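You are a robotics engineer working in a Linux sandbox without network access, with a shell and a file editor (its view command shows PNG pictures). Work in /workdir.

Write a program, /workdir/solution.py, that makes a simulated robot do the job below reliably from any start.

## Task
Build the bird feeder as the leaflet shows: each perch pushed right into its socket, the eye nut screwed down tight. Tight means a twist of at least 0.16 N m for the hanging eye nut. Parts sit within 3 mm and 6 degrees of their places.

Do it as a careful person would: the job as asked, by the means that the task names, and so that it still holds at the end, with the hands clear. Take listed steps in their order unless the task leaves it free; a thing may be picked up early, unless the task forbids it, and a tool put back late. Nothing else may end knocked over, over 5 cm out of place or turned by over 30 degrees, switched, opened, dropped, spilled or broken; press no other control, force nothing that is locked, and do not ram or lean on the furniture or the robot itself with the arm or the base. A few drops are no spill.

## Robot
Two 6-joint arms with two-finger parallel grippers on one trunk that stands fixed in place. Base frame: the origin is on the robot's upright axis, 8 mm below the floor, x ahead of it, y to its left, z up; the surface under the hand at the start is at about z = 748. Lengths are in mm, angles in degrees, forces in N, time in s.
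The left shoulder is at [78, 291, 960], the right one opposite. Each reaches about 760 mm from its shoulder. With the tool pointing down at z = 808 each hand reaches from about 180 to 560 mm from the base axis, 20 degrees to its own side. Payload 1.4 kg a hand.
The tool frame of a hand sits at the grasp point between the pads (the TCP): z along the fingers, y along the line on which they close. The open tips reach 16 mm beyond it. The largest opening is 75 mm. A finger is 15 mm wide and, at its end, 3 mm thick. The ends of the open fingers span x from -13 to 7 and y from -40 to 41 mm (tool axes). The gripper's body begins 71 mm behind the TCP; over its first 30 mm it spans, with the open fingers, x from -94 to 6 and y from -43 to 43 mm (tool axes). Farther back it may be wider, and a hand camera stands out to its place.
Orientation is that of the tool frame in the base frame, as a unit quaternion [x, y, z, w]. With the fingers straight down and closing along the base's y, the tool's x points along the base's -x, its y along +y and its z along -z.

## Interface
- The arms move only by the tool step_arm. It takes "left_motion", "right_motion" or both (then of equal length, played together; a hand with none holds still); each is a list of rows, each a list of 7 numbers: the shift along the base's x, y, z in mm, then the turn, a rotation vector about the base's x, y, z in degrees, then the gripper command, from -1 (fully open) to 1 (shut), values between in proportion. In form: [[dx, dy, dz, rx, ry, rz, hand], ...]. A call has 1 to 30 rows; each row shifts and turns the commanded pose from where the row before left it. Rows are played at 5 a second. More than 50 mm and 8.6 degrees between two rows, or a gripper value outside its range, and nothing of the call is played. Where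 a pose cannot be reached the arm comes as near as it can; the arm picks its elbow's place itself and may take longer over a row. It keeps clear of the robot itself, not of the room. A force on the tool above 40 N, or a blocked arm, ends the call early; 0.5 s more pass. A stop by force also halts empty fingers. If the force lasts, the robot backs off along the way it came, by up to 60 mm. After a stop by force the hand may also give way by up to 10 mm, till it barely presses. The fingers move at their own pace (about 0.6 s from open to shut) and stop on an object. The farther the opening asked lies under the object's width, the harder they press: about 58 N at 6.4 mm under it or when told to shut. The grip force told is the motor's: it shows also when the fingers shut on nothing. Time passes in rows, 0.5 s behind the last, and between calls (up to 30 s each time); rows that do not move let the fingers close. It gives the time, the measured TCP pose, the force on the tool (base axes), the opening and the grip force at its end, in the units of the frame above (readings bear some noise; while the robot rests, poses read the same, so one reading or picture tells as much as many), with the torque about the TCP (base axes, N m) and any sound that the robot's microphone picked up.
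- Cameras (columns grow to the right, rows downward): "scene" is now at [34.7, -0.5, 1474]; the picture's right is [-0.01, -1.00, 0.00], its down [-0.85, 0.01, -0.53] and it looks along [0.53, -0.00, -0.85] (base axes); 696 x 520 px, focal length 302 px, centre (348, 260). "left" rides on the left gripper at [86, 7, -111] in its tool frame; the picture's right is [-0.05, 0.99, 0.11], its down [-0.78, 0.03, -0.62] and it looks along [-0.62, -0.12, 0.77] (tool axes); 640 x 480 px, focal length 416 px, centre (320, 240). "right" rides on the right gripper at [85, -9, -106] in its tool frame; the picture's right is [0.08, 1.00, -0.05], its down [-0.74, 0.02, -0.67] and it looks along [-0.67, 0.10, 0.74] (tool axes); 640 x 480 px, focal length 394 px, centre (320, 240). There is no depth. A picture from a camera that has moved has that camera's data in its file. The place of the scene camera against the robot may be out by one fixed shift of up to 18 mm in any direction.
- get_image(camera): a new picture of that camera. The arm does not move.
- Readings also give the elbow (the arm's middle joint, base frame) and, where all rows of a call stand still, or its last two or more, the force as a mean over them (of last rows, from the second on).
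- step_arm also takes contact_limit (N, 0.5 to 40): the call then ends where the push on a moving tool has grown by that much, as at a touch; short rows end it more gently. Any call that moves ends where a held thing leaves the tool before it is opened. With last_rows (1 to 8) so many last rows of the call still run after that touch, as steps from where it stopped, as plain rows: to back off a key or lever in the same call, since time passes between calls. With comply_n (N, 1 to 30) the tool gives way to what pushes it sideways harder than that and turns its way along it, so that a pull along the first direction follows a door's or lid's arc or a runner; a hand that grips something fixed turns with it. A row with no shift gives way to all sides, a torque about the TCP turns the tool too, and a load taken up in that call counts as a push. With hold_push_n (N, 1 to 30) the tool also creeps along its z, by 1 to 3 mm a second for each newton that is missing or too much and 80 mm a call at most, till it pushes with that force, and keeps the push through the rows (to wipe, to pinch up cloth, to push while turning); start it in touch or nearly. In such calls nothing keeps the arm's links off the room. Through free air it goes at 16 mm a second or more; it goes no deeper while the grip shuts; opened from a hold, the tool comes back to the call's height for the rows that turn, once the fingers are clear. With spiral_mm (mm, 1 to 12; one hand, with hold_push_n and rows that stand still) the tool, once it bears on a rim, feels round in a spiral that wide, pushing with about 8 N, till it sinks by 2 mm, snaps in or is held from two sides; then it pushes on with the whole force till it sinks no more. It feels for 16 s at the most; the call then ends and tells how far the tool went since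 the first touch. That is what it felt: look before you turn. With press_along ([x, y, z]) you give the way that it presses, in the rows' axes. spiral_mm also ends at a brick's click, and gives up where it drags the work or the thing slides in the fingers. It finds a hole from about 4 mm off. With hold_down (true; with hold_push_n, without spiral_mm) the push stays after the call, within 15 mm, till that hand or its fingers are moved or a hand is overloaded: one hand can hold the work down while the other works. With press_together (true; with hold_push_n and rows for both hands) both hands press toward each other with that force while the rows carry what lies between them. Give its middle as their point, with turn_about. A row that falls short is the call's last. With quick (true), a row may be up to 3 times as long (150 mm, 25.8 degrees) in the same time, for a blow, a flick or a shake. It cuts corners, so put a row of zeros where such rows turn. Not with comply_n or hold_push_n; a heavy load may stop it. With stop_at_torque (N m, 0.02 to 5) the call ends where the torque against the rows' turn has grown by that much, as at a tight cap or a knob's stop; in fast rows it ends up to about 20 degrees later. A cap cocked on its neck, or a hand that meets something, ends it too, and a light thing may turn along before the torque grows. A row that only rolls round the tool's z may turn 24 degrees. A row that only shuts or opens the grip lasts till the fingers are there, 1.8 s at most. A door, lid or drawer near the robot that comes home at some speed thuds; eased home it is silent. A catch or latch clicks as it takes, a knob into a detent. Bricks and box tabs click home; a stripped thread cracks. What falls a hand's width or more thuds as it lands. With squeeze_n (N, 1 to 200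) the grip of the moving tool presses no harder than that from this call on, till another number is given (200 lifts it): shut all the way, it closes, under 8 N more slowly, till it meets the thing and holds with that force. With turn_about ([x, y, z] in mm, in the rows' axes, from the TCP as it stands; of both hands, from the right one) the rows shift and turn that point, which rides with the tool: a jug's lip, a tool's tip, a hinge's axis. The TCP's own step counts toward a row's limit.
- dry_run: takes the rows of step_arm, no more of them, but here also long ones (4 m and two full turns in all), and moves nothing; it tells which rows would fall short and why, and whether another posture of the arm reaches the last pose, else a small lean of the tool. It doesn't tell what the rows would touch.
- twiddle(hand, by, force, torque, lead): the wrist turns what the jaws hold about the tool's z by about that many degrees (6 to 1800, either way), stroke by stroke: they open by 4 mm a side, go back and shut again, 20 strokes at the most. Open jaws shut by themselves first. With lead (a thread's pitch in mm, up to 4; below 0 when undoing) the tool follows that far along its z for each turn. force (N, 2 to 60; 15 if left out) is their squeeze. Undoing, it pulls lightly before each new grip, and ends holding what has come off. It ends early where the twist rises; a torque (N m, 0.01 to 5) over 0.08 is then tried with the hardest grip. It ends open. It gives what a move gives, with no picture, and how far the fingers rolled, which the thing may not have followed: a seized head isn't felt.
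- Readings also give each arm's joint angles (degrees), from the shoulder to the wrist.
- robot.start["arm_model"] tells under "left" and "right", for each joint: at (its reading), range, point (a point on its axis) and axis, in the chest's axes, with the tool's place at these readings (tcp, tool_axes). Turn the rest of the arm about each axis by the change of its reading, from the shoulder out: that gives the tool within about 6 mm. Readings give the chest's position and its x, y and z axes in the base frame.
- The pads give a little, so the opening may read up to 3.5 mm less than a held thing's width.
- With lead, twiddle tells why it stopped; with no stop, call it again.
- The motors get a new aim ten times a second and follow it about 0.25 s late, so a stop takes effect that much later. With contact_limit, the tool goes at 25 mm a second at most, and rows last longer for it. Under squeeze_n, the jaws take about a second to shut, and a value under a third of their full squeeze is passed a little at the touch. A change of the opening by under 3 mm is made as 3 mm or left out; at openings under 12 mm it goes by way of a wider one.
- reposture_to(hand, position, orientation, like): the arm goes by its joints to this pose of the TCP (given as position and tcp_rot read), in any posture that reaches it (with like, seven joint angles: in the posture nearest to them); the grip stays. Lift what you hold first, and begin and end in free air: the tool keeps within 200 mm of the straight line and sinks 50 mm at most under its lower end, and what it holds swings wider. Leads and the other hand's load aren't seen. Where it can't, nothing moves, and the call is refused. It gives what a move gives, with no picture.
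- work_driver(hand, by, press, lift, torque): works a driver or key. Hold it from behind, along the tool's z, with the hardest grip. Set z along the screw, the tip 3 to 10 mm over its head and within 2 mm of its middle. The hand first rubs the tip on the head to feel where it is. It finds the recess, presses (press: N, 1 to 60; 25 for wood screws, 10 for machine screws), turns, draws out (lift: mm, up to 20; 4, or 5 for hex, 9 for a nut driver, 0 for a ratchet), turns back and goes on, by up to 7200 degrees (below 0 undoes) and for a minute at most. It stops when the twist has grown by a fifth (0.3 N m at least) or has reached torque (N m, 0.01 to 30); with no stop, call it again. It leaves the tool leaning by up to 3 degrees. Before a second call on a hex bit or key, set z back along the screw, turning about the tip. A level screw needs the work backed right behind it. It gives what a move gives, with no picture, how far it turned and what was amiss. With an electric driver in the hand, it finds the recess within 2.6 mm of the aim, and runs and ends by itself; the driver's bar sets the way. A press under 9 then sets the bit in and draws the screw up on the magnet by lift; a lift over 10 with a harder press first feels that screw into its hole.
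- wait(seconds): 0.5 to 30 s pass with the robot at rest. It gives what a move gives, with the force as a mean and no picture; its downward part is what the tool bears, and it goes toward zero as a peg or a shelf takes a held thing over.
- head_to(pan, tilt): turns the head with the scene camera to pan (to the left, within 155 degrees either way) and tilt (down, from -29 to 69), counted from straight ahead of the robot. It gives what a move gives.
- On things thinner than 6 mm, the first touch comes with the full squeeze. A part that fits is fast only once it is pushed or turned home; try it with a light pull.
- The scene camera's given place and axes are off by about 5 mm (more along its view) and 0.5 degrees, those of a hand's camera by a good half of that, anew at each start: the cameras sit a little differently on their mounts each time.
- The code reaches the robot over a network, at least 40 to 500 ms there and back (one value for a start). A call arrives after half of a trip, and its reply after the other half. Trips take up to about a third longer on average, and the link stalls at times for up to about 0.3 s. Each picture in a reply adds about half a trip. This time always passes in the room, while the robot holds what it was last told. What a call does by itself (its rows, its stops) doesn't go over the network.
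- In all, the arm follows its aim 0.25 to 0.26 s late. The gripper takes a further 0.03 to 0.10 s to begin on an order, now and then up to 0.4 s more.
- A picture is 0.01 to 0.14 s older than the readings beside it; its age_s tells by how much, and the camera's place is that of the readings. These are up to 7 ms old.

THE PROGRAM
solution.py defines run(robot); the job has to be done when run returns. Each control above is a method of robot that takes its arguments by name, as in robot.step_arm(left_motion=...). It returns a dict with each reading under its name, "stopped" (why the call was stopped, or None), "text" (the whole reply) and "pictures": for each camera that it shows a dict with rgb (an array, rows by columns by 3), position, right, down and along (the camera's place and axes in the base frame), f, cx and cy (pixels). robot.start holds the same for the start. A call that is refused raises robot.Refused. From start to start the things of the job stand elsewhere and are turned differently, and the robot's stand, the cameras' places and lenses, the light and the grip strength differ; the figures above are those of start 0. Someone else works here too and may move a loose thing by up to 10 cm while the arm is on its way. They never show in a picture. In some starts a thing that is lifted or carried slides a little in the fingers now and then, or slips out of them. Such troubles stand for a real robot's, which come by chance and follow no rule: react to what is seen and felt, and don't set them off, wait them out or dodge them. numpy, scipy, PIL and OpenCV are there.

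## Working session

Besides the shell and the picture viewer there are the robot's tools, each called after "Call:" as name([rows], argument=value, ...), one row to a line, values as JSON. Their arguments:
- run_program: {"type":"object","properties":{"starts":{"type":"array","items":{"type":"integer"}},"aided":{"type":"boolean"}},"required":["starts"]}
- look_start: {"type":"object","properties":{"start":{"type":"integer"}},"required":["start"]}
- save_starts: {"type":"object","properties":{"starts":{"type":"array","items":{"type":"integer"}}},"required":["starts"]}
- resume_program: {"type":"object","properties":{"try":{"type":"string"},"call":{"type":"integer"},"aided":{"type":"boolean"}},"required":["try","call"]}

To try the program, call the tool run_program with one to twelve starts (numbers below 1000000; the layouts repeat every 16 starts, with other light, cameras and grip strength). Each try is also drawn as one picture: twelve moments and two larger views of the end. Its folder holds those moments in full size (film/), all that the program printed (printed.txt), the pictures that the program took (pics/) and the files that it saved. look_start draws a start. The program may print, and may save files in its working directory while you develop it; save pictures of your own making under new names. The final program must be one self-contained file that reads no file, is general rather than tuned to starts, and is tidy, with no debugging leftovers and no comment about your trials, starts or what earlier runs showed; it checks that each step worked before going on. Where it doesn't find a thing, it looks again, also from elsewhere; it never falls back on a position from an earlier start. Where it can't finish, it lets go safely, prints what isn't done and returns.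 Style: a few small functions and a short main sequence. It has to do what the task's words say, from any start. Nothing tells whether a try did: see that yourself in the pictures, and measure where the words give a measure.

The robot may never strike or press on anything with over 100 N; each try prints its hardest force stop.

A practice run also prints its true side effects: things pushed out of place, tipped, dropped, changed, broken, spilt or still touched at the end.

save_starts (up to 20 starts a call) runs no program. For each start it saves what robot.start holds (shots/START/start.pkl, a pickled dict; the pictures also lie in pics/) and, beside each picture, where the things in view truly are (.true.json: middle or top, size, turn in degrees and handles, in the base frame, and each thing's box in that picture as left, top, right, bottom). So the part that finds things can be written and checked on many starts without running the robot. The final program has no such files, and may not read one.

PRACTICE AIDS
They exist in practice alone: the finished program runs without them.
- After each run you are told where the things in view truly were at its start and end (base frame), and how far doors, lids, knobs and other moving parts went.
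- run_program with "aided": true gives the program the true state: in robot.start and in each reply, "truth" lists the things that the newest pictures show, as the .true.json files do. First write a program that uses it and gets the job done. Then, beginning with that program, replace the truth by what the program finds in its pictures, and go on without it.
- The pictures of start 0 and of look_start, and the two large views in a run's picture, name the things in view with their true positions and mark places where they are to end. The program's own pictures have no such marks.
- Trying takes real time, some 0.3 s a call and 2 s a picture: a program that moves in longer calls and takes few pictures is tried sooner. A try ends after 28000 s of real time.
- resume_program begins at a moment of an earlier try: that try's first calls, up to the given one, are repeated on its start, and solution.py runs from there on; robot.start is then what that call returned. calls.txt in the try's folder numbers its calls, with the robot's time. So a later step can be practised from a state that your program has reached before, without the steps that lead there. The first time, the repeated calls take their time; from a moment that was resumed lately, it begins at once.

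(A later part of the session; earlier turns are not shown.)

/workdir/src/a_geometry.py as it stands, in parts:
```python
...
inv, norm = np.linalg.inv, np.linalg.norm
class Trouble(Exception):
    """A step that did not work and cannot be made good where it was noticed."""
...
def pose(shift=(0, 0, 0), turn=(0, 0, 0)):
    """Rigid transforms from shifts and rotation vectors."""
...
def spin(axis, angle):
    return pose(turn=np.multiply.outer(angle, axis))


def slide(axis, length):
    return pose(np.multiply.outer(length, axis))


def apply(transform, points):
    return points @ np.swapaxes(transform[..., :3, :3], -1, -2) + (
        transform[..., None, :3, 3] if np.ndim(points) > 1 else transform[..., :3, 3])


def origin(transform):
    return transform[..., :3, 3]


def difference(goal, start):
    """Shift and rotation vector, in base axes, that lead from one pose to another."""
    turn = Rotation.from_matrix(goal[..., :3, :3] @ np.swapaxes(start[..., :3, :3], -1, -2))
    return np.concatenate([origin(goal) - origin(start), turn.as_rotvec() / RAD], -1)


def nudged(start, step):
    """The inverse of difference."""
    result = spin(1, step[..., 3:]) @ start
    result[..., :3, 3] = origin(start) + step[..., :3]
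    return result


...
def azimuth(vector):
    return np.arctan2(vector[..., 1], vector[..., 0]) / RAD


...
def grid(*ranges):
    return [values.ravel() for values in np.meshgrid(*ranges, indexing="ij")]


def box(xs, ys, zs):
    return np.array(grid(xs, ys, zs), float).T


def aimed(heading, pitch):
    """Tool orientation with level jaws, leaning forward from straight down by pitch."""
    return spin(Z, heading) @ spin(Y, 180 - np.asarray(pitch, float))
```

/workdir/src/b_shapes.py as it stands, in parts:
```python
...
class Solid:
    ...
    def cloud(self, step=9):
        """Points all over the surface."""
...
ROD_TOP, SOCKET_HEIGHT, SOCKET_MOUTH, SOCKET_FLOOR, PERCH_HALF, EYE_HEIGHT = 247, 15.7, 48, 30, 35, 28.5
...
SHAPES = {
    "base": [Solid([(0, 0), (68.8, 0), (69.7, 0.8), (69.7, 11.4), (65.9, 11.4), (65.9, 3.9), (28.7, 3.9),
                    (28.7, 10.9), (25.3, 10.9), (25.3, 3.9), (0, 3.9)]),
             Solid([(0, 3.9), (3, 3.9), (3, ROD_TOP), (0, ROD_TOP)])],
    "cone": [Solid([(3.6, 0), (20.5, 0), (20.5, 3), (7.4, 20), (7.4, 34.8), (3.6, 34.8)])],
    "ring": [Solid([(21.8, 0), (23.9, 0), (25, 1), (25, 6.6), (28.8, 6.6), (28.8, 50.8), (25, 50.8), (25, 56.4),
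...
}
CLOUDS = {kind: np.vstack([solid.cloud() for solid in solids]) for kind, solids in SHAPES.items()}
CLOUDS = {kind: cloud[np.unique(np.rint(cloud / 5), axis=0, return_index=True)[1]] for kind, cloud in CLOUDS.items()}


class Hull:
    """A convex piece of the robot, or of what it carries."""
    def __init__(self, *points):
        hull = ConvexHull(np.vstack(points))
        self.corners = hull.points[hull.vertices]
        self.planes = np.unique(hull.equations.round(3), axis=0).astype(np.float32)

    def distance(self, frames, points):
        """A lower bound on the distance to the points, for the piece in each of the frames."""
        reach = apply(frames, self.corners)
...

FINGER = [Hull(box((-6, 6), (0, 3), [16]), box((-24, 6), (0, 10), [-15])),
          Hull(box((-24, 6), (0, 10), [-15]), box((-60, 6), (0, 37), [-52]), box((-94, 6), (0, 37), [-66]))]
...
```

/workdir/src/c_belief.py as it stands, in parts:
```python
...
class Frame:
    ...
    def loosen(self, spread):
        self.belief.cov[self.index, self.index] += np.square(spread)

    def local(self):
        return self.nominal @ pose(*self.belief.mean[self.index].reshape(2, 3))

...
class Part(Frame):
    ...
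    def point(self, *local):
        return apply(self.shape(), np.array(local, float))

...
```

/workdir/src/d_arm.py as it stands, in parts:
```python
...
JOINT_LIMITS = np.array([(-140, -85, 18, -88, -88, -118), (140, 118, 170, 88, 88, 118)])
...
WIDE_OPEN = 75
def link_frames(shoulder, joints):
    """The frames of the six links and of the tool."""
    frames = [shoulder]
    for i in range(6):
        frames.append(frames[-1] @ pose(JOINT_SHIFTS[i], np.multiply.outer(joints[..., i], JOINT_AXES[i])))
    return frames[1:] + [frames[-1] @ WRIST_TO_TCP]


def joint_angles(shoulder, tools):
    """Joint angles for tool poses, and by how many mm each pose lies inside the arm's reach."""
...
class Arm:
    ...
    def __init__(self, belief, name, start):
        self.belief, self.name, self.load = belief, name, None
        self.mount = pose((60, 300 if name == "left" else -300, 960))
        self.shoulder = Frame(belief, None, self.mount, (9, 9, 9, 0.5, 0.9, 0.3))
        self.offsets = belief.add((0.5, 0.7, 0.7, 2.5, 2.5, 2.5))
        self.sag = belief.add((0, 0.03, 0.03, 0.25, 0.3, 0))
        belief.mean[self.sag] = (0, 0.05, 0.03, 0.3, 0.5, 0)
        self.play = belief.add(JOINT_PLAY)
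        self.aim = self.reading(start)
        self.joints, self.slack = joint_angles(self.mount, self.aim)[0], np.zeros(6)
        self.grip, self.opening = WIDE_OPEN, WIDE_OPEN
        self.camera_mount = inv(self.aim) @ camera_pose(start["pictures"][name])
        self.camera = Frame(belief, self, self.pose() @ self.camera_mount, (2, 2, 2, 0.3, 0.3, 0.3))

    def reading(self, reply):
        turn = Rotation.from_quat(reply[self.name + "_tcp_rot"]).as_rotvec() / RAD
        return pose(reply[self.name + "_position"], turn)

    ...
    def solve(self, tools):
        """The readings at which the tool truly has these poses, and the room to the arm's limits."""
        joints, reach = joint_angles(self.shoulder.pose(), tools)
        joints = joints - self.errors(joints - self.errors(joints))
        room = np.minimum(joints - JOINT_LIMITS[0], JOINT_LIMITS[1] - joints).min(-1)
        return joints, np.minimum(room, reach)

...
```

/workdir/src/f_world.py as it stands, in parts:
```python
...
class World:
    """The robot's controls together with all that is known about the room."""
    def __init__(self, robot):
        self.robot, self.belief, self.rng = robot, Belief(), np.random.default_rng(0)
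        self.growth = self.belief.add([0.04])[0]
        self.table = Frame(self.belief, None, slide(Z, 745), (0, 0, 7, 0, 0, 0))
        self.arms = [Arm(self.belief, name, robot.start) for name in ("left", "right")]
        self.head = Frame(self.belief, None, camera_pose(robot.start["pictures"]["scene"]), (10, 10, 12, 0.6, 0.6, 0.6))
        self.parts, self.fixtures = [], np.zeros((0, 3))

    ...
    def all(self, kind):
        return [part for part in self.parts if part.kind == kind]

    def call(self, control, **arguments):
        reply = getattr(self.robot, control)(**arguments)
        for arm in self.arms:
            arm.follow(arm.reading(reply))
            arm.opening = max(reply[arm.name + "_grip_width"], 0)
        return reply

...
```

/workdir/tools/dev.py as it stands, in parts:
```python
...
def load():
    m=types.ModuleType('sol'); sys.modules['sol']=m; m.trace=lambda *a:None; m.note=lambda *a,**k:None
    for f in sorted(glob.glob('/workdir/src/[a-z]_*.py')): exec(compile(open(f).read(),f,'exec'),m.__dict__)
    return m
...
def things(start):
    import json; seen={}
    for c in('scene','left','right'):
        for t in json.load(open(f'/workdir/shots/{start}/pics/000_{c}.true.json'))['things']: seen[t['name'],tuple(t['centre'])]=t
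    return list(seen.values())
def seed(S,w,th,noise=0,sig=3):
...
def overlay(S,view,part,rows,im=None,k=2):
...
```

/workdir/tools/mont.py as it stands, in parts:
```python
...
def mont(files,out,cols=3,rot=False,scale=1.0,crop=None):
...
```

View /workdir/tmp/m.png

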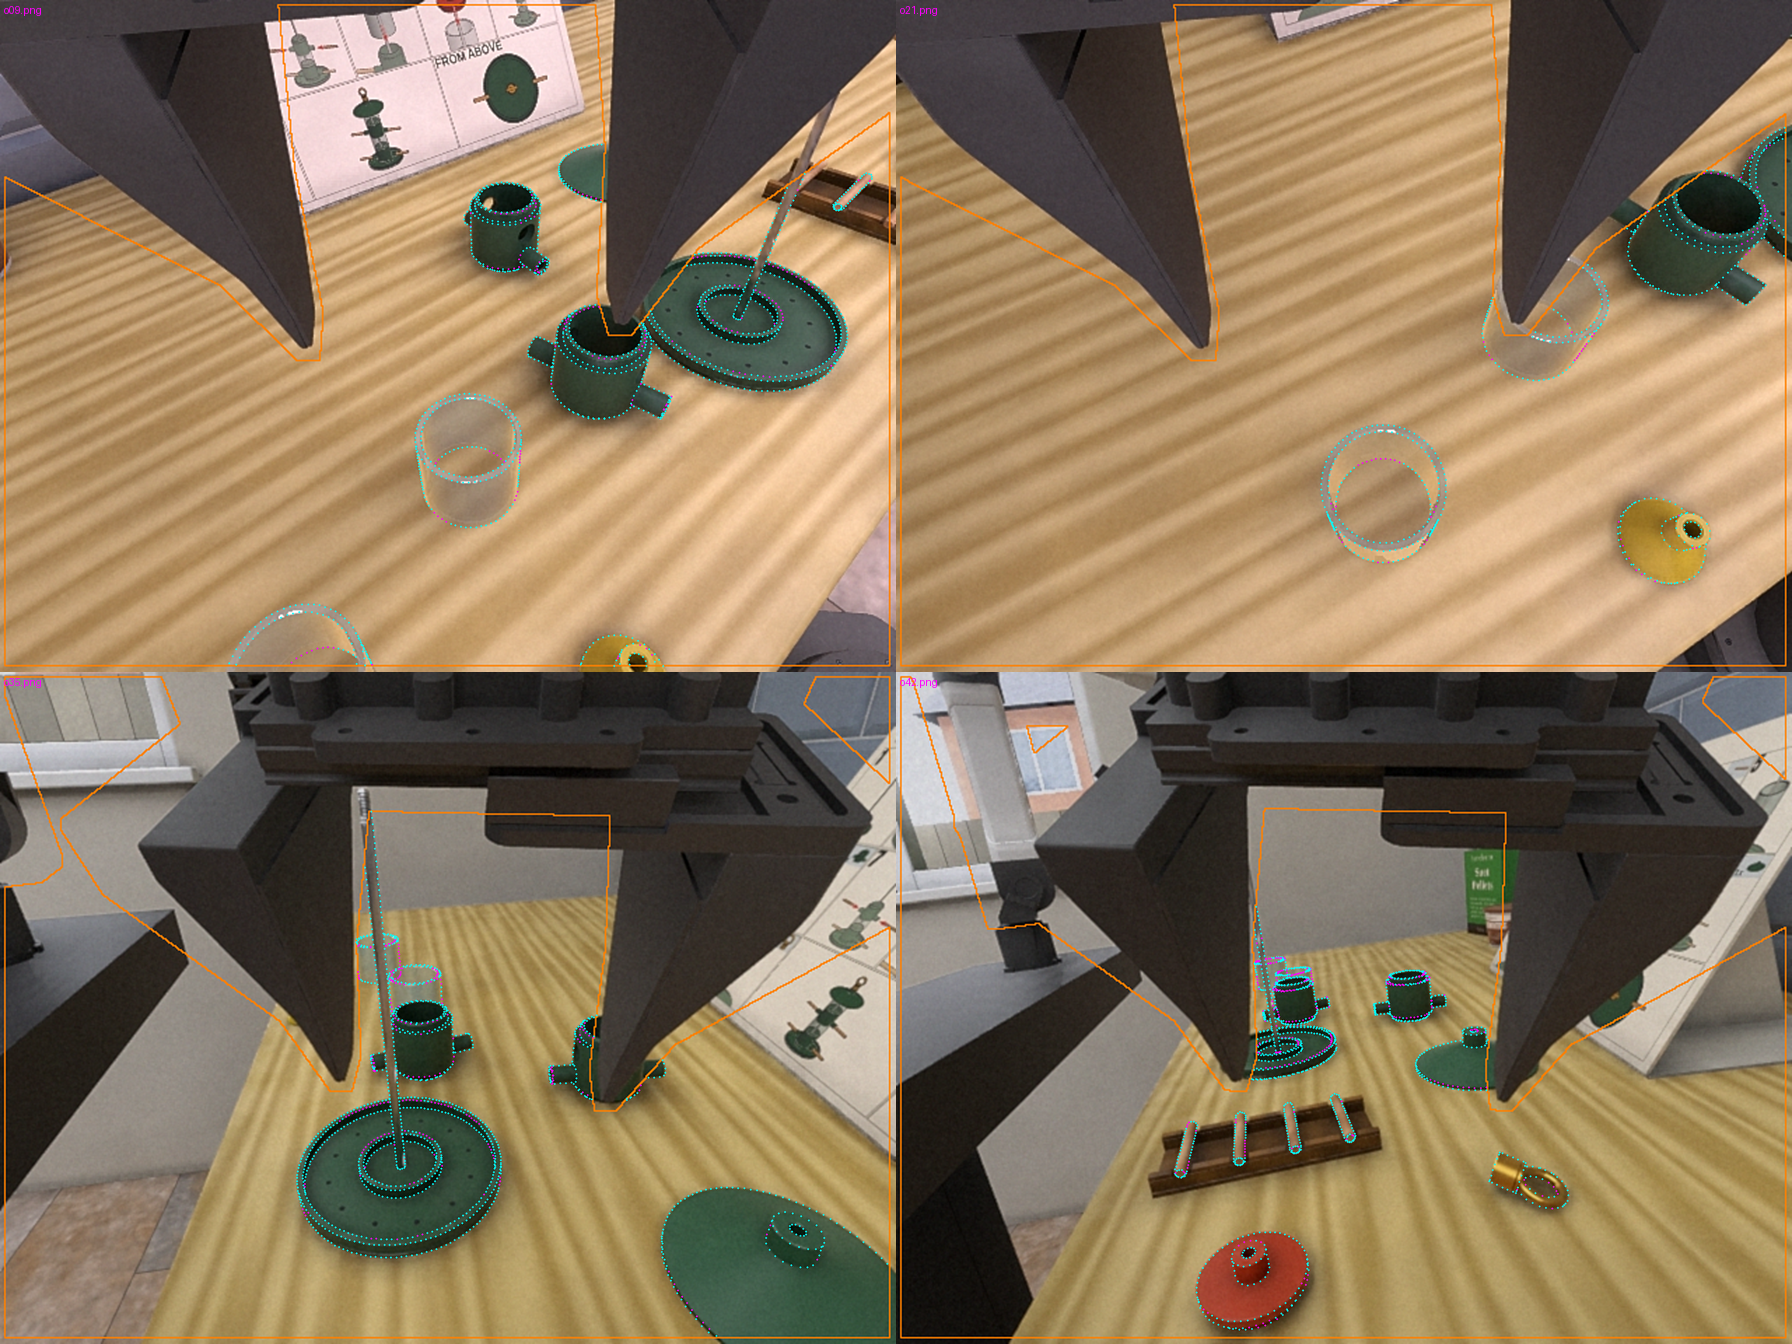

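```bash
cd /workdir/src && python - <<'EOF'
import re
s=open('b_shapes.py').read()
s=s.replace('''        self.planes = np.unique(hull.equations.round(3), axis=0).astype(np.float32)
''','''        self.planes = np.unique(hull.equations.round(3), axis=0).astype(np.float32)
        faces = hull.points[hull.simplices]
        self.cloud = thinned(np.linspace(faces, np.roll(faces, 1, 1), 16).reshape(-1, 3), 20)
''')
s=s.replace('''CLOUDS = {kind: np.vstack([solid.cloud() for solid in solids]) for kind, solids in SHAPES.items()}
CLOUDS = {kind: cloud[np.unique(np.rint(cloud / 5), axis=0, return_index=True)[1]] for kind, cloud in CLOUDS.items()}
''','''CLOUDS = {kind: thinned(np.vstack([solid.cloud() for solid in solids]), 5) for kind, solids in SHAPES.items()}
''')
i=s.index('FINGER = ['); 
s=s[:i]+'''KNUCKLE = [(6, 0, -15), (6, 5, -15), (-24, 0, -15), (-24, 11, -15), (-8, 11, -15)]
FINGER = [Hull(box((-6, 5), (0, 3), [16]), KNUCKLE),
          Hull(KNUCKLE, box([6], (0, 10), [-66]), box((-60, -28), (0, 37), [-52]), box((-94, -28), (0, 37), [-66]))]
PALM = [Hull(box((-94, 6), (-43, 43), (-71, -101))), Hull(box((-78, -10), (-34, 34), (-101, -200)))]
LENS = Hull(box((-14, 14), (-14, 14), (-27, 2)))
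BOOM = Hull(box([-15], (-12, 12), (-115, -140)), box([95], (-20, 20), (-120, -135)))
UPPER_ARM = Hull(box((-40, 40), (-45, 45), (80, 300)))
FOREARM = Hull(box((-95, 35), (-45, 45), (-35, 60)), box((-95, -25), (-45, 45), [280]))
WRIST = Hull(box((-65, 45), (-40, 40), (-30, 110)))
PLATFORM = np.vstack([box([165], np.arange(-470, 471, 20), np.arange(755, 896, 20)),
                      box([85, 105, 125, 145], np.arange(-470, 471, 20), [895])])


'''
open('b_shapes.py','w').write(s)
s=open('a_geometry.py').read()
s=s.replace('''def aimed(''','''def thinned(points, step):
    return points[np.unique(np.rint(points / step), axis=0, return_index=True)[1]]


def aimed(''')
open('a_geometry.py','w').write(s)
s=open('f_world.py').read()
s=s.replace("np.zeros((0, 3))","PLATFORM")
open('f_world.py','w').write(s)
EOF
cat > g_motion.py <<'EOF'
# ---------------------------------------------------------------- moving

def obstacles(world, arm, ignore=()):
    """Points on everything that an arm has to keep clear of."""
    other = world.other(arm)
    clouds = [part.cloud() for part in world.parts if part is not arm.load and part not in ignore]
    if other not in ignore:
        clouds += [apply(frame, hull.cloud) for hull, frame in other.pieces(other.joints, other.opening)]
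    return np.vstack(clouds + [world.fixtures])


def clearance(world, arm, joints, points, opening=None, loaded=True):
    """The least distance of an arm from the points and the table, for each row of joint angles."""
    pieces = arm.pieces(joints, arm.opening if opening is None else opening)
    if arm.load and loaded:
        pieces.append((LOADS[arm.load.kind], pieces[4][1] @ arm.load.local()))
    gaps = [np.minimum(hull.distance(frames, points), apply(frames, hull.corners)[..., 2].min(1) - world.level)
            for hull, frames in pieces]
    return np.min(gaps, 0)


def joint_line(start, goal, step=2.5):
    return np.linspace(start, goal, int(abs((goal - start) * (1, 1, 1, 0.6, 0.5, 0.4)).max() / step) + 2)


def find_path(world, arm, goal, margin=25):
    """Joint waypoints to the goal that keep a margin, as far as both ends allow it."""
    points, ends = obstacles(world, arm), np.array([arm.joints, goal])
    tight = np.minimum(clearance(world, arm, ends, points) - 3, margin)

    def free(start, end):
        line = joint_line(start, end)
        needed = np.minimum((tight + 0.8 * abs(line[:, None] - ends).max(2)).min(1), margin)
        return (clearance(world, arm, line, points) >= needed).all()

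    if free(*ends):
        return [arm.joints, goal]
    trees = [[[end]] for end in ends]
    for attempt in range(400):
        near, far = trees[attempt % 2], trees[1 - attempt % 2]
        route = near[world.rng.integers(len(near))] if attempt > 20 else near[0]
        lean = np.array([0, -12, 0, 0, 0, 0]) + 0.2 * (far[0][0] - route[-1])
        via = np.clip(route[-1] + lean + world.rng.normal(size=6) * (10, 12, 15, 15, 12, 12), *JOINT_LIMITS)
        if free(route[-1], via):
            near.append(route + [via])
            for rest in sorted(far, key=lambda rest: norm(rest[-1] - via))[:2]:
                if free(via, rest[-1]):
                    path = near[-1] + rest[::-1]
                    for i in range(len(path) - 2, 0, -1):
                        if free(path[i - 1], path[i + 1]):
                            del path[i]
                    return path[::-1] if attempt % 2 else path
    raise Trouble(f"no free way for the {arm.name} arm")


def rows_through(arm, aims):
    """Rows for step_arm that lead the arm's aim through the poses, which are in its own readings."""
    steps = difference(aims, np.concatenate([[arm.aim], aims[:-1]]))
    return np.c_[steps, np.full(len(steps), 1 - 2 * arm.grip / WIDE_OPEN)].tolist()


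def play(world, arm, aims, **options):
    """Leads the aim through the poses and tells whether all rows were played."""
    for first in range(0, len(aims), 30):
        chunk = aims[first:first + 30]
        reply = world.call("step_arm", **{arm.name + "_motion": rows_through(arm, chunk)}, **options)
        if reply["stopped"] or "out of reach" in reply["text"]:
            note("STOPPED", reply["text"])
            arm.aim = arm.reading(reply)
            return False
        arm.aim = chunk[-1]
    return True


def paced(aims, pace, turn):
    """Thins a dense line of poses out to rows of at most that shift and turn, which start and end gently."""
    steps = difference(aims[1:], aims[:-1])
    progress = np.r_[0, np.cumsum(np.maximum(norm(steps[:, :3], axis=1) / pace, norm(steps[:, 3:], axis=1) / turn))]
    count = int(progress[-1] + 2)
    speeds = np.minimum(np.minimum(np.arange(count), np.arange(count)[::-1]) + 1, 2)
    where = np.interp(np.cumsum(speeds) / speeds.sum() * progress[-1], progress, np.arange(len(aims)))
    index = np.minimum(where.astype(int), len(steps) - 1)
    return nudged(aims[index], steps[index] * (where - index)[:, None])


def travel(world, arm, goal):
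    """Goes through free air to these joint angles."""
    path = find_path(world, arm, goal)
    joints = np.vstack([joint_line(a, b, 0.5) for a, b in zip(path, path[1:])])
    aims = np.concatenate([[arm.aim], link_frames(arm.mount, joints[1:])[-1]])
    arm.bias = np.zeros(6)
    if not play(world, arm, paced(aims, 40, 8)):
        raise Trouble(f"the {arm.name} arm was stopped on its way")


def aims_for(arm, tools):
    return nudged(link_frames(arm.mount, arm.solve(tools)[0])[-1], arm.bias)


def glide(world, arm, *tools, pace=12, **options):
    """Goes straight through true tool poses."""
    aims = np.concatenate([[arm.aim], aims_for(arm, np.array(tools))])
    legs = [paced(aims[i:i + 2], pace, 5) for i in range(len(tools))]
    return play(world, arm, np.concatenate(legs), **options)


def set_jaws(world, arm, opening, **options):
    arm.grip = opening
    play(world, arm, np.array([arm.aim] * 2), **options)


SIGHT = 24


def viewpoints(world, arm, target, distances, elevations, points, margin=25):
    """Free joint angles from which the hand's camera sees the target, with their headings and elevations."""
    heading, distance, elevation = grid(np.arange(-130, 131, 10), distances, elevations)
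    sight = spin(Y, -SIGHT)[:3, 2]
    tools = pose(target) @ aimed(heading, 90 - SIGHT - elevation) @ slide(sight, -distance) @ pose(-origin(arm.camera_mount))
    joints, room = arm.solve(tools)
    keep = room > 5
    if keep.any():
        keep[keep] = clearance(world, arm, joints[keep], points, WIDE_OPEN) > margin
    return joints[keep], heading[keep], distance[keep], elevation[keep]


EOF
python - <<'EOF'
s=open('/workdir/src/b_shapes.py').read()
s=s.replace('''KNUCKLE = ''','''LOADS = {kind: Hull(box(*np.transpose([cloud.min(0), cloud.max(0)])) * 1.03) for kind, cloud in CLOUDS.items()}
KNUCKLE = ''',1)
open('/workdir/src/b_shapes.py','w').write(s)
s=open('/workdir/src/d_arm.py').read()
s=s.replace("self.joints, self.slack = joint_angles(self.mount, self.aim)[0], np.zeros(6)","self.joints, self.slack, self.bias = joint_angles(self.mount, self.aim)[0], np.zeros(6), np.zeros(6)")
open('/workdir/src/d_arm.py','w').write(s)
EOF
cat >> ../tools/dev.py <<'EOF'
class Spy:
    """wraps the robot: numbers calls, logs replies"""
    def __init__(s,robot,n0=0): s.r=robot; s.start=robot.start; s.Refused=robot.Refused; s.n=n0; s.last=robot.start; s.t=0; s.truth={}
    def __getattr__(s,name):
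        def f(**k):
            r=getattr(s.r,name)(**k); s.n+=1
            if 'left_position' in r: s.last=r; s.t=r.get('t',0)
            s.any=r
            with open('log.pkl','ab') as fh: pickle.dump((s.n,name,k,{a:(b if a!='pictures' else {c:{x:y for x,y in p.items() if x!='rgb'} for c,p in b.items()}) for a,b in r.items()}),fh)
            return r
        return f
def rig(S,robot,draw=True):
    import numpy as np,cv2,time
    np.set_printoptions(suppress=True,linewidth=200,precision=2)
    spy=Spy(robot); t0=time.time()
    def note(*a):
        with open('notes.txt','a') as fh: print(f'[{spy.n} t{spy.t:.0f} w{time.time()-t0:.0f}]',*[round(float(x),2) if isinstance(x,(float,np.floating)) else x for x in a],file=fh)
    cur={}
    def trace(view,part,rows,share,sur):
        cur.setdefault('txt',[]).append(f'{part.kind}:{share:.2f}/{sur:.0f}')
        if draw: cur['im']=overlay(S,view,part,rows,cur.get('im'))
    look0=S.look
    def look(w,arm,*a,**k):
        cur.clear(); r=look0(w,arm,*a,**k); note('  look',arm.name if arm else 'scene',' '.join(cur.get('txt',[])))
        if 'im' in cur: cv2.imwrite(f'o{spy.n:04d}.jpg',cur['im'][...,::-1],[1,85])
        return r
    S.note,S.trace,S.look=note,trace,look
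    return spy
def checkpoint(w,name,**extra):
    spy=w.robot; w.robot=None
    with open(f'ck_{name}.pkl','wb') as fh: pickle.dump((w,spy.n,extra),fh)
    w.robot=spy; sys.modules['sol'].note('CHECKPOINT',name,'call',spy.n)
def restore(spy,path):
    w,n,extra=pickle.load(open(path,'rb')); w.robot=spy; spy.n=n; return w,extra
EOF
cat > ../solution.py <<'EOF'
import sys; sys.dont_write_bytecode=True; sys.path.insert(0,'/workdir/tools')
def run(robot):
    import dev; S=dev.load(); ns=S.__dict__; ns['dev']=dev
    exec(compile(open('/workdir/exp.py').read(),'/workdir/exp.py','exec'),ns)
    try: ns['experiment'](dev.rig(S,robot))
    except Exception:
        import traceback; S.note(traceback.format_exc()); print(traceback.format_exc()[-600:])
EOF
cat > ../exp.py <<'EOF'
def survey(w):
    base=w.all('base')[0]
    for arm in w.arms:
        sg=1 if arm.name=='left' else -1
        mine=[p for p in w.parts if sg*(origin(p.pose())[1]-origin(base.pose())[1])>0]
        mid=np.mean([origin(p.pose()) for p in mine],0)
        for tgt,dh,el in ((mid,0,60),(origin(base.pose()),-sg*20,35),(mid,sg*25,35)):
            J,h,d,e=viewpoints(w,arm,tgt,[300,380],[35,48,60],obstacles(w,arm),35)
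            i=np.argmin(abs(h-azimuth(tgt-origin(arm.mount))-dh)+2*abs(e-el))
            travel(w,arm,J[i]); look(w,arm)
def pick(w,arm,part,local,heading,pitch,opening,squeeze=25,pad=(-3,0,7)):
    goal=lambda:pose(part.point(*local))@aimed(heading,pitch)@pose(-np.array(pad))
    travel(w,arm,arm.solve(goal()@slide(Z,-70))[0]); set_jaws(w,arm,opening); look(w,arm)
    glide(w,arm,goal()@slide(Z,-30)); note('err',difference(goal()@slide(Z,-30),arm.pose()))
    arm.bias+=.6*difference(goal()@slide(Z,-30),arm.pose()); look(w,arm,[part])
    glide(w,arm,goal(),pace=6); note('err',difference(goal(),arm.pose()))
    set_jaws(w,arm,0,squeeze_n=squeeze); note('grip',arm.opening,w.robot.last[arm.name+'_gripper_force'],difference(goal(),arm.pose()))
    part.put(arm,part.pose(),(2,2,2,3,3,3)); arm.load=part
    glide(w,arm,slide(Z,40)@arm.pose()); look(w,arm,[part]); note('in hand',difference(arm.pose()@part.local(),arm.pose()@part.nominal))
def experiment(robot):
    w=World(robot); dev.seed(sys.modules['sol'],w,dev.things(3),noise=2)
    L,R=w.arms; base=w.all('base')[0]; cone=w.all('cone')[0]
    survey(w); dev.checkpoint(w,'survey')
    hs=np.arange(-90,91,10.); T=pose(cone.point(0,0,29))@aimed(hs,54)@pose((3,0,-7)); J,room=L.solve(T)
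    c=clearance(w,L,J,obstacles(w,L,[cone]),35); note(np.c_[hs,room,c].T)
    h=hs[np.argmax(np.minimum(room,15)+np.minimum(c,15))]
    pick(w,L,cone,(0,0,29),h,54,35); dev.checkpoint(w,'cone')
    hd=azimuth(origin(base.pose())-origin(L.mount))
    yaw=hd-azimuth((inv(cone.local()))[:3,2])
    goal=lambda z:base.pose()@pose((0,0,z),(0,0,yaw-azimuth(base.pose()[:3,0])))@inv(cone.local())
    top=ROD_TOP*w.scale
    travel(w,L,L.solve(goal(top+30))[0])
    J,h,d,e=viewpoints(w,R,base.point(0,0,ROD_TOP),[200,240,280],[0,10,20],obstacles(w,R),30)
    i=np.argmin(abs(h-hd-90)+d*.3); note('obs',h[i],d[i],e[i],hd); travel(w,R,J[i])
    for k in range(5):
        glide(w,L,goal(top+30)); glide(w,L,goal(top+5),pace=3); cone.loosen([.3]*3+[.5]*3)
        e0=difference(goal(top+5),L.pose())
        look(w,L,[base,cone]); look(w,R,[base,cone]); e=difference(goal(top+5),L.pose()); rel=inv(base.pose())@cone.pose()
        note('hover',e0,e,origin(rel)-top*Z,rel[:3,2])
        if norm(origin(rel)[:2])<.4: break
        L.bias[:2]-=(origin(cone.pose())-origin(base.pose()))[:2]*(1 if k==0 else .7)
    dev.checkpoint(w,'hover')
    for z in (0,-4,-8,-14,-25):
        glide(w,L,goal(top+z),pace=2); cone.loosen([.5]*3+[1]*3); base.loosen([.3,.3,0,.1,.1,0]); look(w,L,[base,cone]); look(w,R,[base,cone]); rel=inv(base.pose())@cone.pose()
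        note('down',z,origin(rel)-top*Z,rel[:3,2],base.pose()[:3,2],robot.last['left_contact_force'])
    glide(w,L,goal(4*w.scale),pace=8); note('end',difference(goal(4),L.pose()),robot.last['left_contact_force'])
    look(w,L,[base,cone])
    set_jaws(w,L,35); L.load=None; cone.put(base,base.pose()@slide(Z,4),(.3,.3,2,.5,.5,0)); glide(w,L,L.pose()@slide(Z,-70)); base.loosen([2,2,0,0,0,0]); look(w,L)
    dev.checkpoint(w,'done')
import sys
EOF
cd /workdir
```

```text
(no output)
```

Call:
run_program(starts=[3])

```text
start 3: the program ran to its end; ended at 77 s after 63 calls; force stops 0; side effects: none; picture: runs/012_start3/film.png
truly, at the start (base frame, mm): feeder base middle [528.0, 56.0, 877.0], turned 102.0 degrees; seed cone middle [348.0, 401.0, 766.0], turned 148.0 degrees; port ring middle [538.0, 329.0, 778.0], turned 7.0 degrees; wooden perch middle [415.0, -125.0, 763.0], turned -93.0 degrees; wooden perch middle [452.0, -127.0, 763.0], turned 87.0 degrees; seed tube middle [483.0, 235.0, 774.0], turned 26.0 degrees; port ring middle [490.0, 419.0, 778.0], turned 49.0 degrees; wooden perch middle [489.0, -129.0, 763.0], turned -93.0 degrees; wooden perch middle [527.0, -131.0, 763.0], turned -91.0 degrees; seed tube middle [445.0, 526.0, 774.0], turned -17.0 degrees; tube lid middle [607.0, -241.0, 760.0], turned -165.0 degrees; rain roof middle [435.0, -279.0, 767.0], turned 172.0 degrees; hanging eye nut middle [601.0, -124.0, 756.0], turned -21.0 degrees; perch rest middle [471.0, -128.0, 755.0], turned -93.0 degrees
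truly, at the end (base frame, mm): feeder base middle [529.0, 55.0, 877.0], turned 102.0 degrees; seed cone middle [530.0, 54.0, 770.0], turned 150.0 degrees; port ring middle [538.0, 329.0, 778.0], turned 7.0 degrees; wooden perch middle [415.0, -125.0, 763.0], turned -93.0 degrees; wooden perch middle [452.0, -127.0, 763.0], turned 87.0 degrees; wooden perch middle [489.0, -129.0, 763.0], turned -93.0 degrees; wooden perch middle [527.0, -131.0, 763.0], turned -91.0 degrees; tube lid middle [607.0, -241.0, 760.0], turned -165.0 degrees; rain roof middle [435.0, -279.0, 767.0], turned 172.0 degrees; hanging eye nut middle [601.0, -124.0, 756.0], turned -21.0 degrees; perch rest middle [471.0, -128.0, 755.0], turned -93.0 degrees; leaflet middle [832.0, 17.0, 880.0], turned -78.0 degrees
```

```bash
cd /workdir; cat runs/012_start3/notes.txt; ls runs/012_start3; head -5 runs/012_start3/calls.txt; tail -3 runs/012_start3/calls.txt
```

```text
[2 t2 w2]   look left base:0.94/2 ring:0.82/1 ring:0.85/1 cone:0.93/1 tube:0.75/3 tube:0.85/1
[4 t5 w4]   look left base:0.92/1 roof:0.96/1 lid:0.78/1 tube:0.71/1 nut:0.94/0 perch:0.92/1 perch:0.91/0 perch:0.92/0
[6 t8 w7]   look left ring:0.92/1 ring:0.94/0 cone:0.92/1 tube:0.83/3 tube:0.75/8
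[8 t11 w10]   look right base:0.68/7 lid:0.90/1 nut:0.54/4 perch:1.00/0 perch:0.96/1 perch:0.97/0 perch:0.98/1
[10 t13 w12]   look right base:0.88/5 ring:0.82/5 cone:0.79/0 tube:0.73/3 tube:0.28/2
[12 t16 w14]   look right base:0.83/1 roof:0.97/1 lid:0.88/1 nut:0.88/2 perch:0.98/0 perch:0.97/3 perch:0.83/3 perch:0.90/1
[12 t16 w14] CHECKPOINT survey call 12
[12 t16 w14] [[-90.   -80.   -70.   -60.   -50.   -40.   -30.   -20.   -10.     0.    10.    20.    30.    40.    50.    60.    70.    80.    90.  ]
 [-23.02 -14.12  -3.26   9.98  25.56  30.84  21.94  14.48   8.69   4.57   2.12   1.32   2.19   4.71   8.89  14.74  22.29  31.26  22.73]
 [ 12.66  12.66  12.66  12.66  12.66  12.66  12.66  12.66   7.38   2.68   1.65   6.2   11.36  12.66  12.66  12.66  12.66  12.66  12.66]]
[15 t21 w19]   look left base:0.81/3 roof:0.83/5 ring:0.90/4 ring:0.91/2 lid:0.79/2 cone:0.94/6 tube:0.65/4 tube:0.64/14 nut:0.68/4 perch:0.84/4 perch:0.59/1 perch:0.41/1 perch:0.61/0
[16 t24 w20] err [-2.17 -2.16 -3.16 -0.14  0.84 -0.15]
[17 t24 w20]   look left cone:0.86/1
[18 t26 w22] err [-0.33  0.1  -0.89 -0.08  0.3   0.1 ]
[19 t28 w24] grip 14.0 20.8 [-3.47  0.62 -3.28  0.29  1.34  0.23]
[21 t30 w26]   look left cone:0.97/3
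[21 t30 w26] in hand [ 3.17 -0.18  0.03 -0.09 -0.32  0.6 ]
[21 t30 w26] CHECKPOINT cone call 21
[22 t34 w31] obs 70 200 0 -27.5
[26 t40 w38]   look left base:0.86/1 cone:0.92/0
[27 t40 w39]   look right base:0.53/2 cone:0.92/9
[27 t40 w39] hover [ 0.4  -0.28 -1.24 -0.27 -0.1   0.37] [ 0.91 -0.05 -0.91 -0.62 -0.38  0.3 ] [0.63 1.05 5.84] [-0.01 -0.    1.  ]
[30 t45 w43]   look left base:0.88/4 cone:0.92/0
[31 t45 w43]   look right base:0.53/0 cone:0.81/36
[31 t45 w43] hover [-0.52  0.99 -2.09 -0.2  -0.03  0.25] [-0.57  0.68 -1.31 -0.47  0.18  0.25] [-0.55 -0.57  6.3 ] [-0.01  0.    1.  ]
[34 t49 w48]   look left base:0.87/1 cone:0.93/0
[35 t49 w48]   look right base:0.43/1 cone:0.91/3
[35 t49 w48] hover [-0.22  0.    0.36 -0.43  0.04  0.18] [-0.11  0.65  0.54 -0.41 -0.3   0.31] [-0.41  0.18  4.41] [-0.01 -0.    1.  ]
[38 t53 w53]   look left base:0.90/1 cone:0.92/0
[39 t53 w53]   look right base:0.46/4 cone:0.92/3
[39 t53 w53] hover [-0.75 -0.08  0.82 -0.36 -0.15  0.03] [-0.91 -0.27  0.9  -0.45 -0.19  0.05] [ 0.36 -0.89  4.05] [-0.01 -0.    1.  ]
[42 t58 w58]   look left base:0.90/0 cone:0.92/0
[43 t58 w58]   look right base:0.43/1 cone:0.90/1
[43 t58 w58] hover [-0.38 -0.74  3.82 -0.37 -0.24 -0.12] [-0.3  -0.54  3.96 -0.16 -0.19 -0.34] [ 0.62 -0.34  1.01] [-0. -0.  1.]
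[43 t58 w58] CHECKPOINT hover call 43
[45 t59 w61]   look left base:0.89/0 cone:0.92/0
[46 t59 w61]   look right base:0.44/1 cone:0.92/5
[46 t59 w61] down 0 [ 0.01 -0.59  0.49] [ 0. -0.  1.] [-0. -0.  1.] [1.2, -0.6, 0.2]
[48 t61 w63]   look left base:0.94/0 cone:0.92/0
[49 t61 w64]   look right base:0.40/1 cone:0.92/1
[49 t61 w64] down -4 [ 0.61  0.16 -4.2 ] [-0. -0.  1.] [ 0. -0.  1.] [0.7, 0.1, 2.1]
[51 t63 w65]   look left base:0.90/0 cone:0.92/0
[52 t63 w66]   look right base:0.44/1 cone:0.90/0
[52 t63 w66] down -8 [ 0.73  0.32 -8.54] [-0.   -0.01  1.  ] [0. 0. 1.] [0.3, -0.3, 1.5]
[54 t65 w68]   look left base:0.98/0 cone:0.93/0
[55 t65 w69]   look right base:0.46/0 cone:0.91/1
[55 t65 w69] down -14 [  0.37  -0.12 -13.18] [-0. -0.  1.] [0. 0. 1.] [0.8, -0.9, 1.8]
[57 t67 w72]   look left base:0.99/0 cone:0.93/0
[58 t67 w73]   look right base:0.50/0 cone:0.93/0
[58 t67 w73] down -25 [ -0.63   0.31 -23.05] [-0.01  0.01  1.  ] [ 0. -0.  1.] [0.6, -0.8, 1.7]
[59 t74 w83] end [-2.18  0.96 -1.97 -0.37  0.28 -0.12] [-1.3, 1.3, 2.2]
[60 t74 w83]   look left base:0.77/4 cone:0.25/2
[63 t77 w86]   look left base:0.83/1 lid:0.94/5 cone:0.93/1 nut:0.94/5 perch:0.85/3 perch:0.85/1 perch:0.86/1
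[63 t77 w86] CHECKPOINT done call 63
calls.txt
ck_cone.pkl
ck_done.pkl
ck_hover.pkl
ck_survey.pkl
film
film.png
log.pkl
notes.txt
o0002.jpg
o0004.jpg
o0006.jpg
o0008.jpg
o0010.jpg
o0012.jpg
o0015.jpg
o0017.jpg
o0021.jpg
o0026.jpg
o0027.jpg
o0030.jpg
o0031.jpg
o0034.jpg
o0035.jpg
o0038.jpg
o0039.jpg
o0042.jpg
o0043.jpg
o0045.jpg
o0046.jpg
o0048.jpg
o0049.jpg
o0051.jpg
o0052.jpg
o0054.jpg
o0055.jpg
o0057.jpg
o0058.jpg
o0060.jpg
o0063.jpg
pics
printed.txt
solution.py
1 2.0 s step_arm
2 2.0 s get_image
3 4.7 s step_arm
4 4.8 s get_image
5 8.3 s step_arm
61 75.3 s step_arm
62 77.3 s step_arm
63 77.4 s get_image
```

View /workdir/runs/012_start3/film.png

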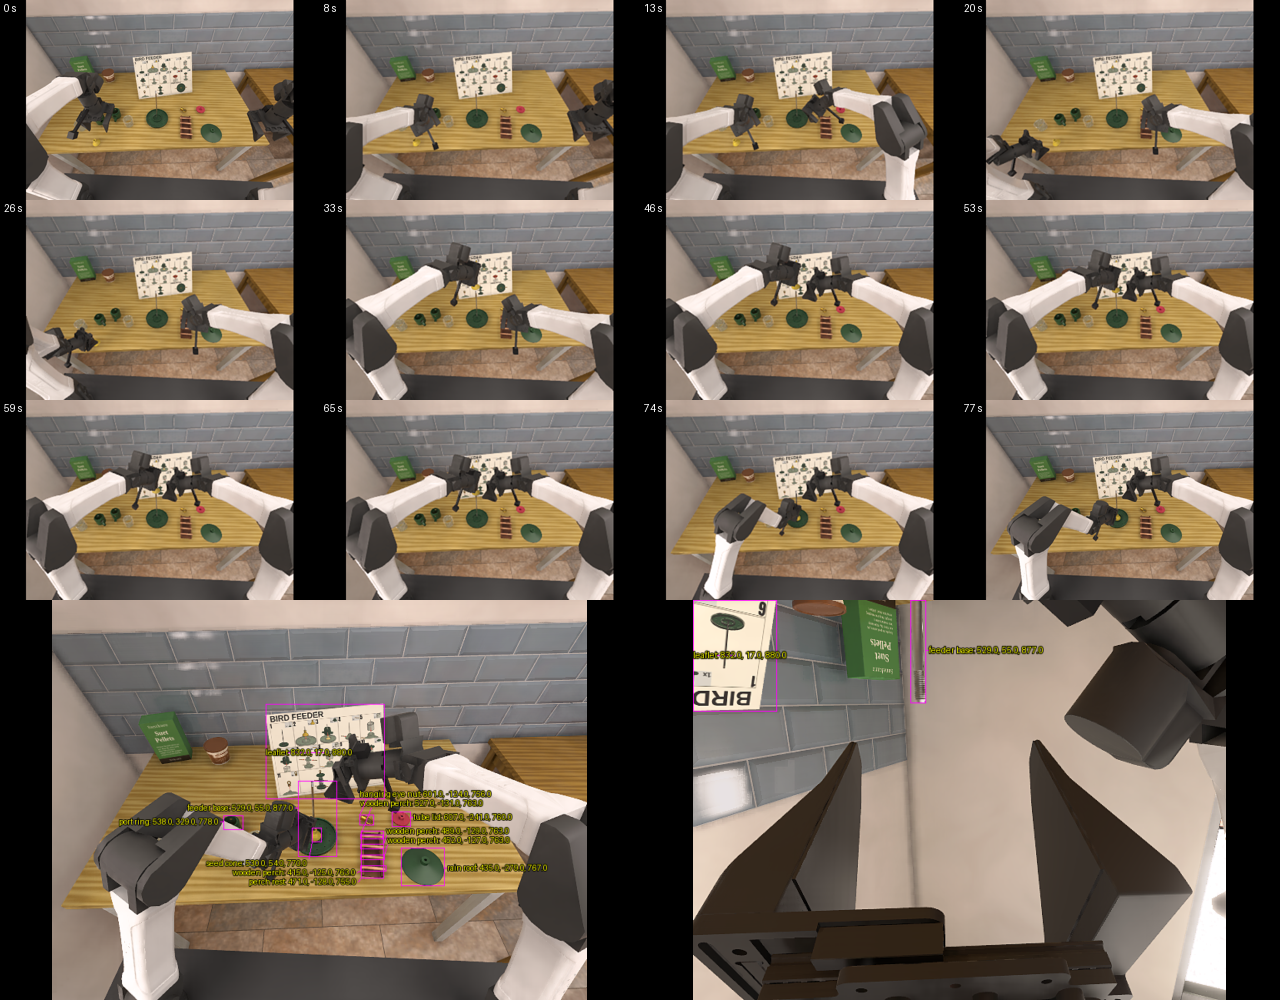

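```bash
cd /workdir/runs/012_start3; python - <<'EOF'
from PIL import Image
import sys; sys.path.insert(0,'/workdir/tools'); from mont import mont
import numpy as np
ims=[np.array(Image.open(f).rotate(180).crop(c)) for f,c in [('o0026.jpg',(340,300,940,960)),('o0027.jpg',(340,300,940,960)),('o0043.jpg',(340,300,940,960)),('o0060.jpg',(340,300,940,960)),('o0063.jpg',(340,300,940,960)),('o0015.jpg',(340,300,940,960))]]
mont(ims,'/workdir/tmp/m.png',3)
EOF
```

```text
(no output)
```

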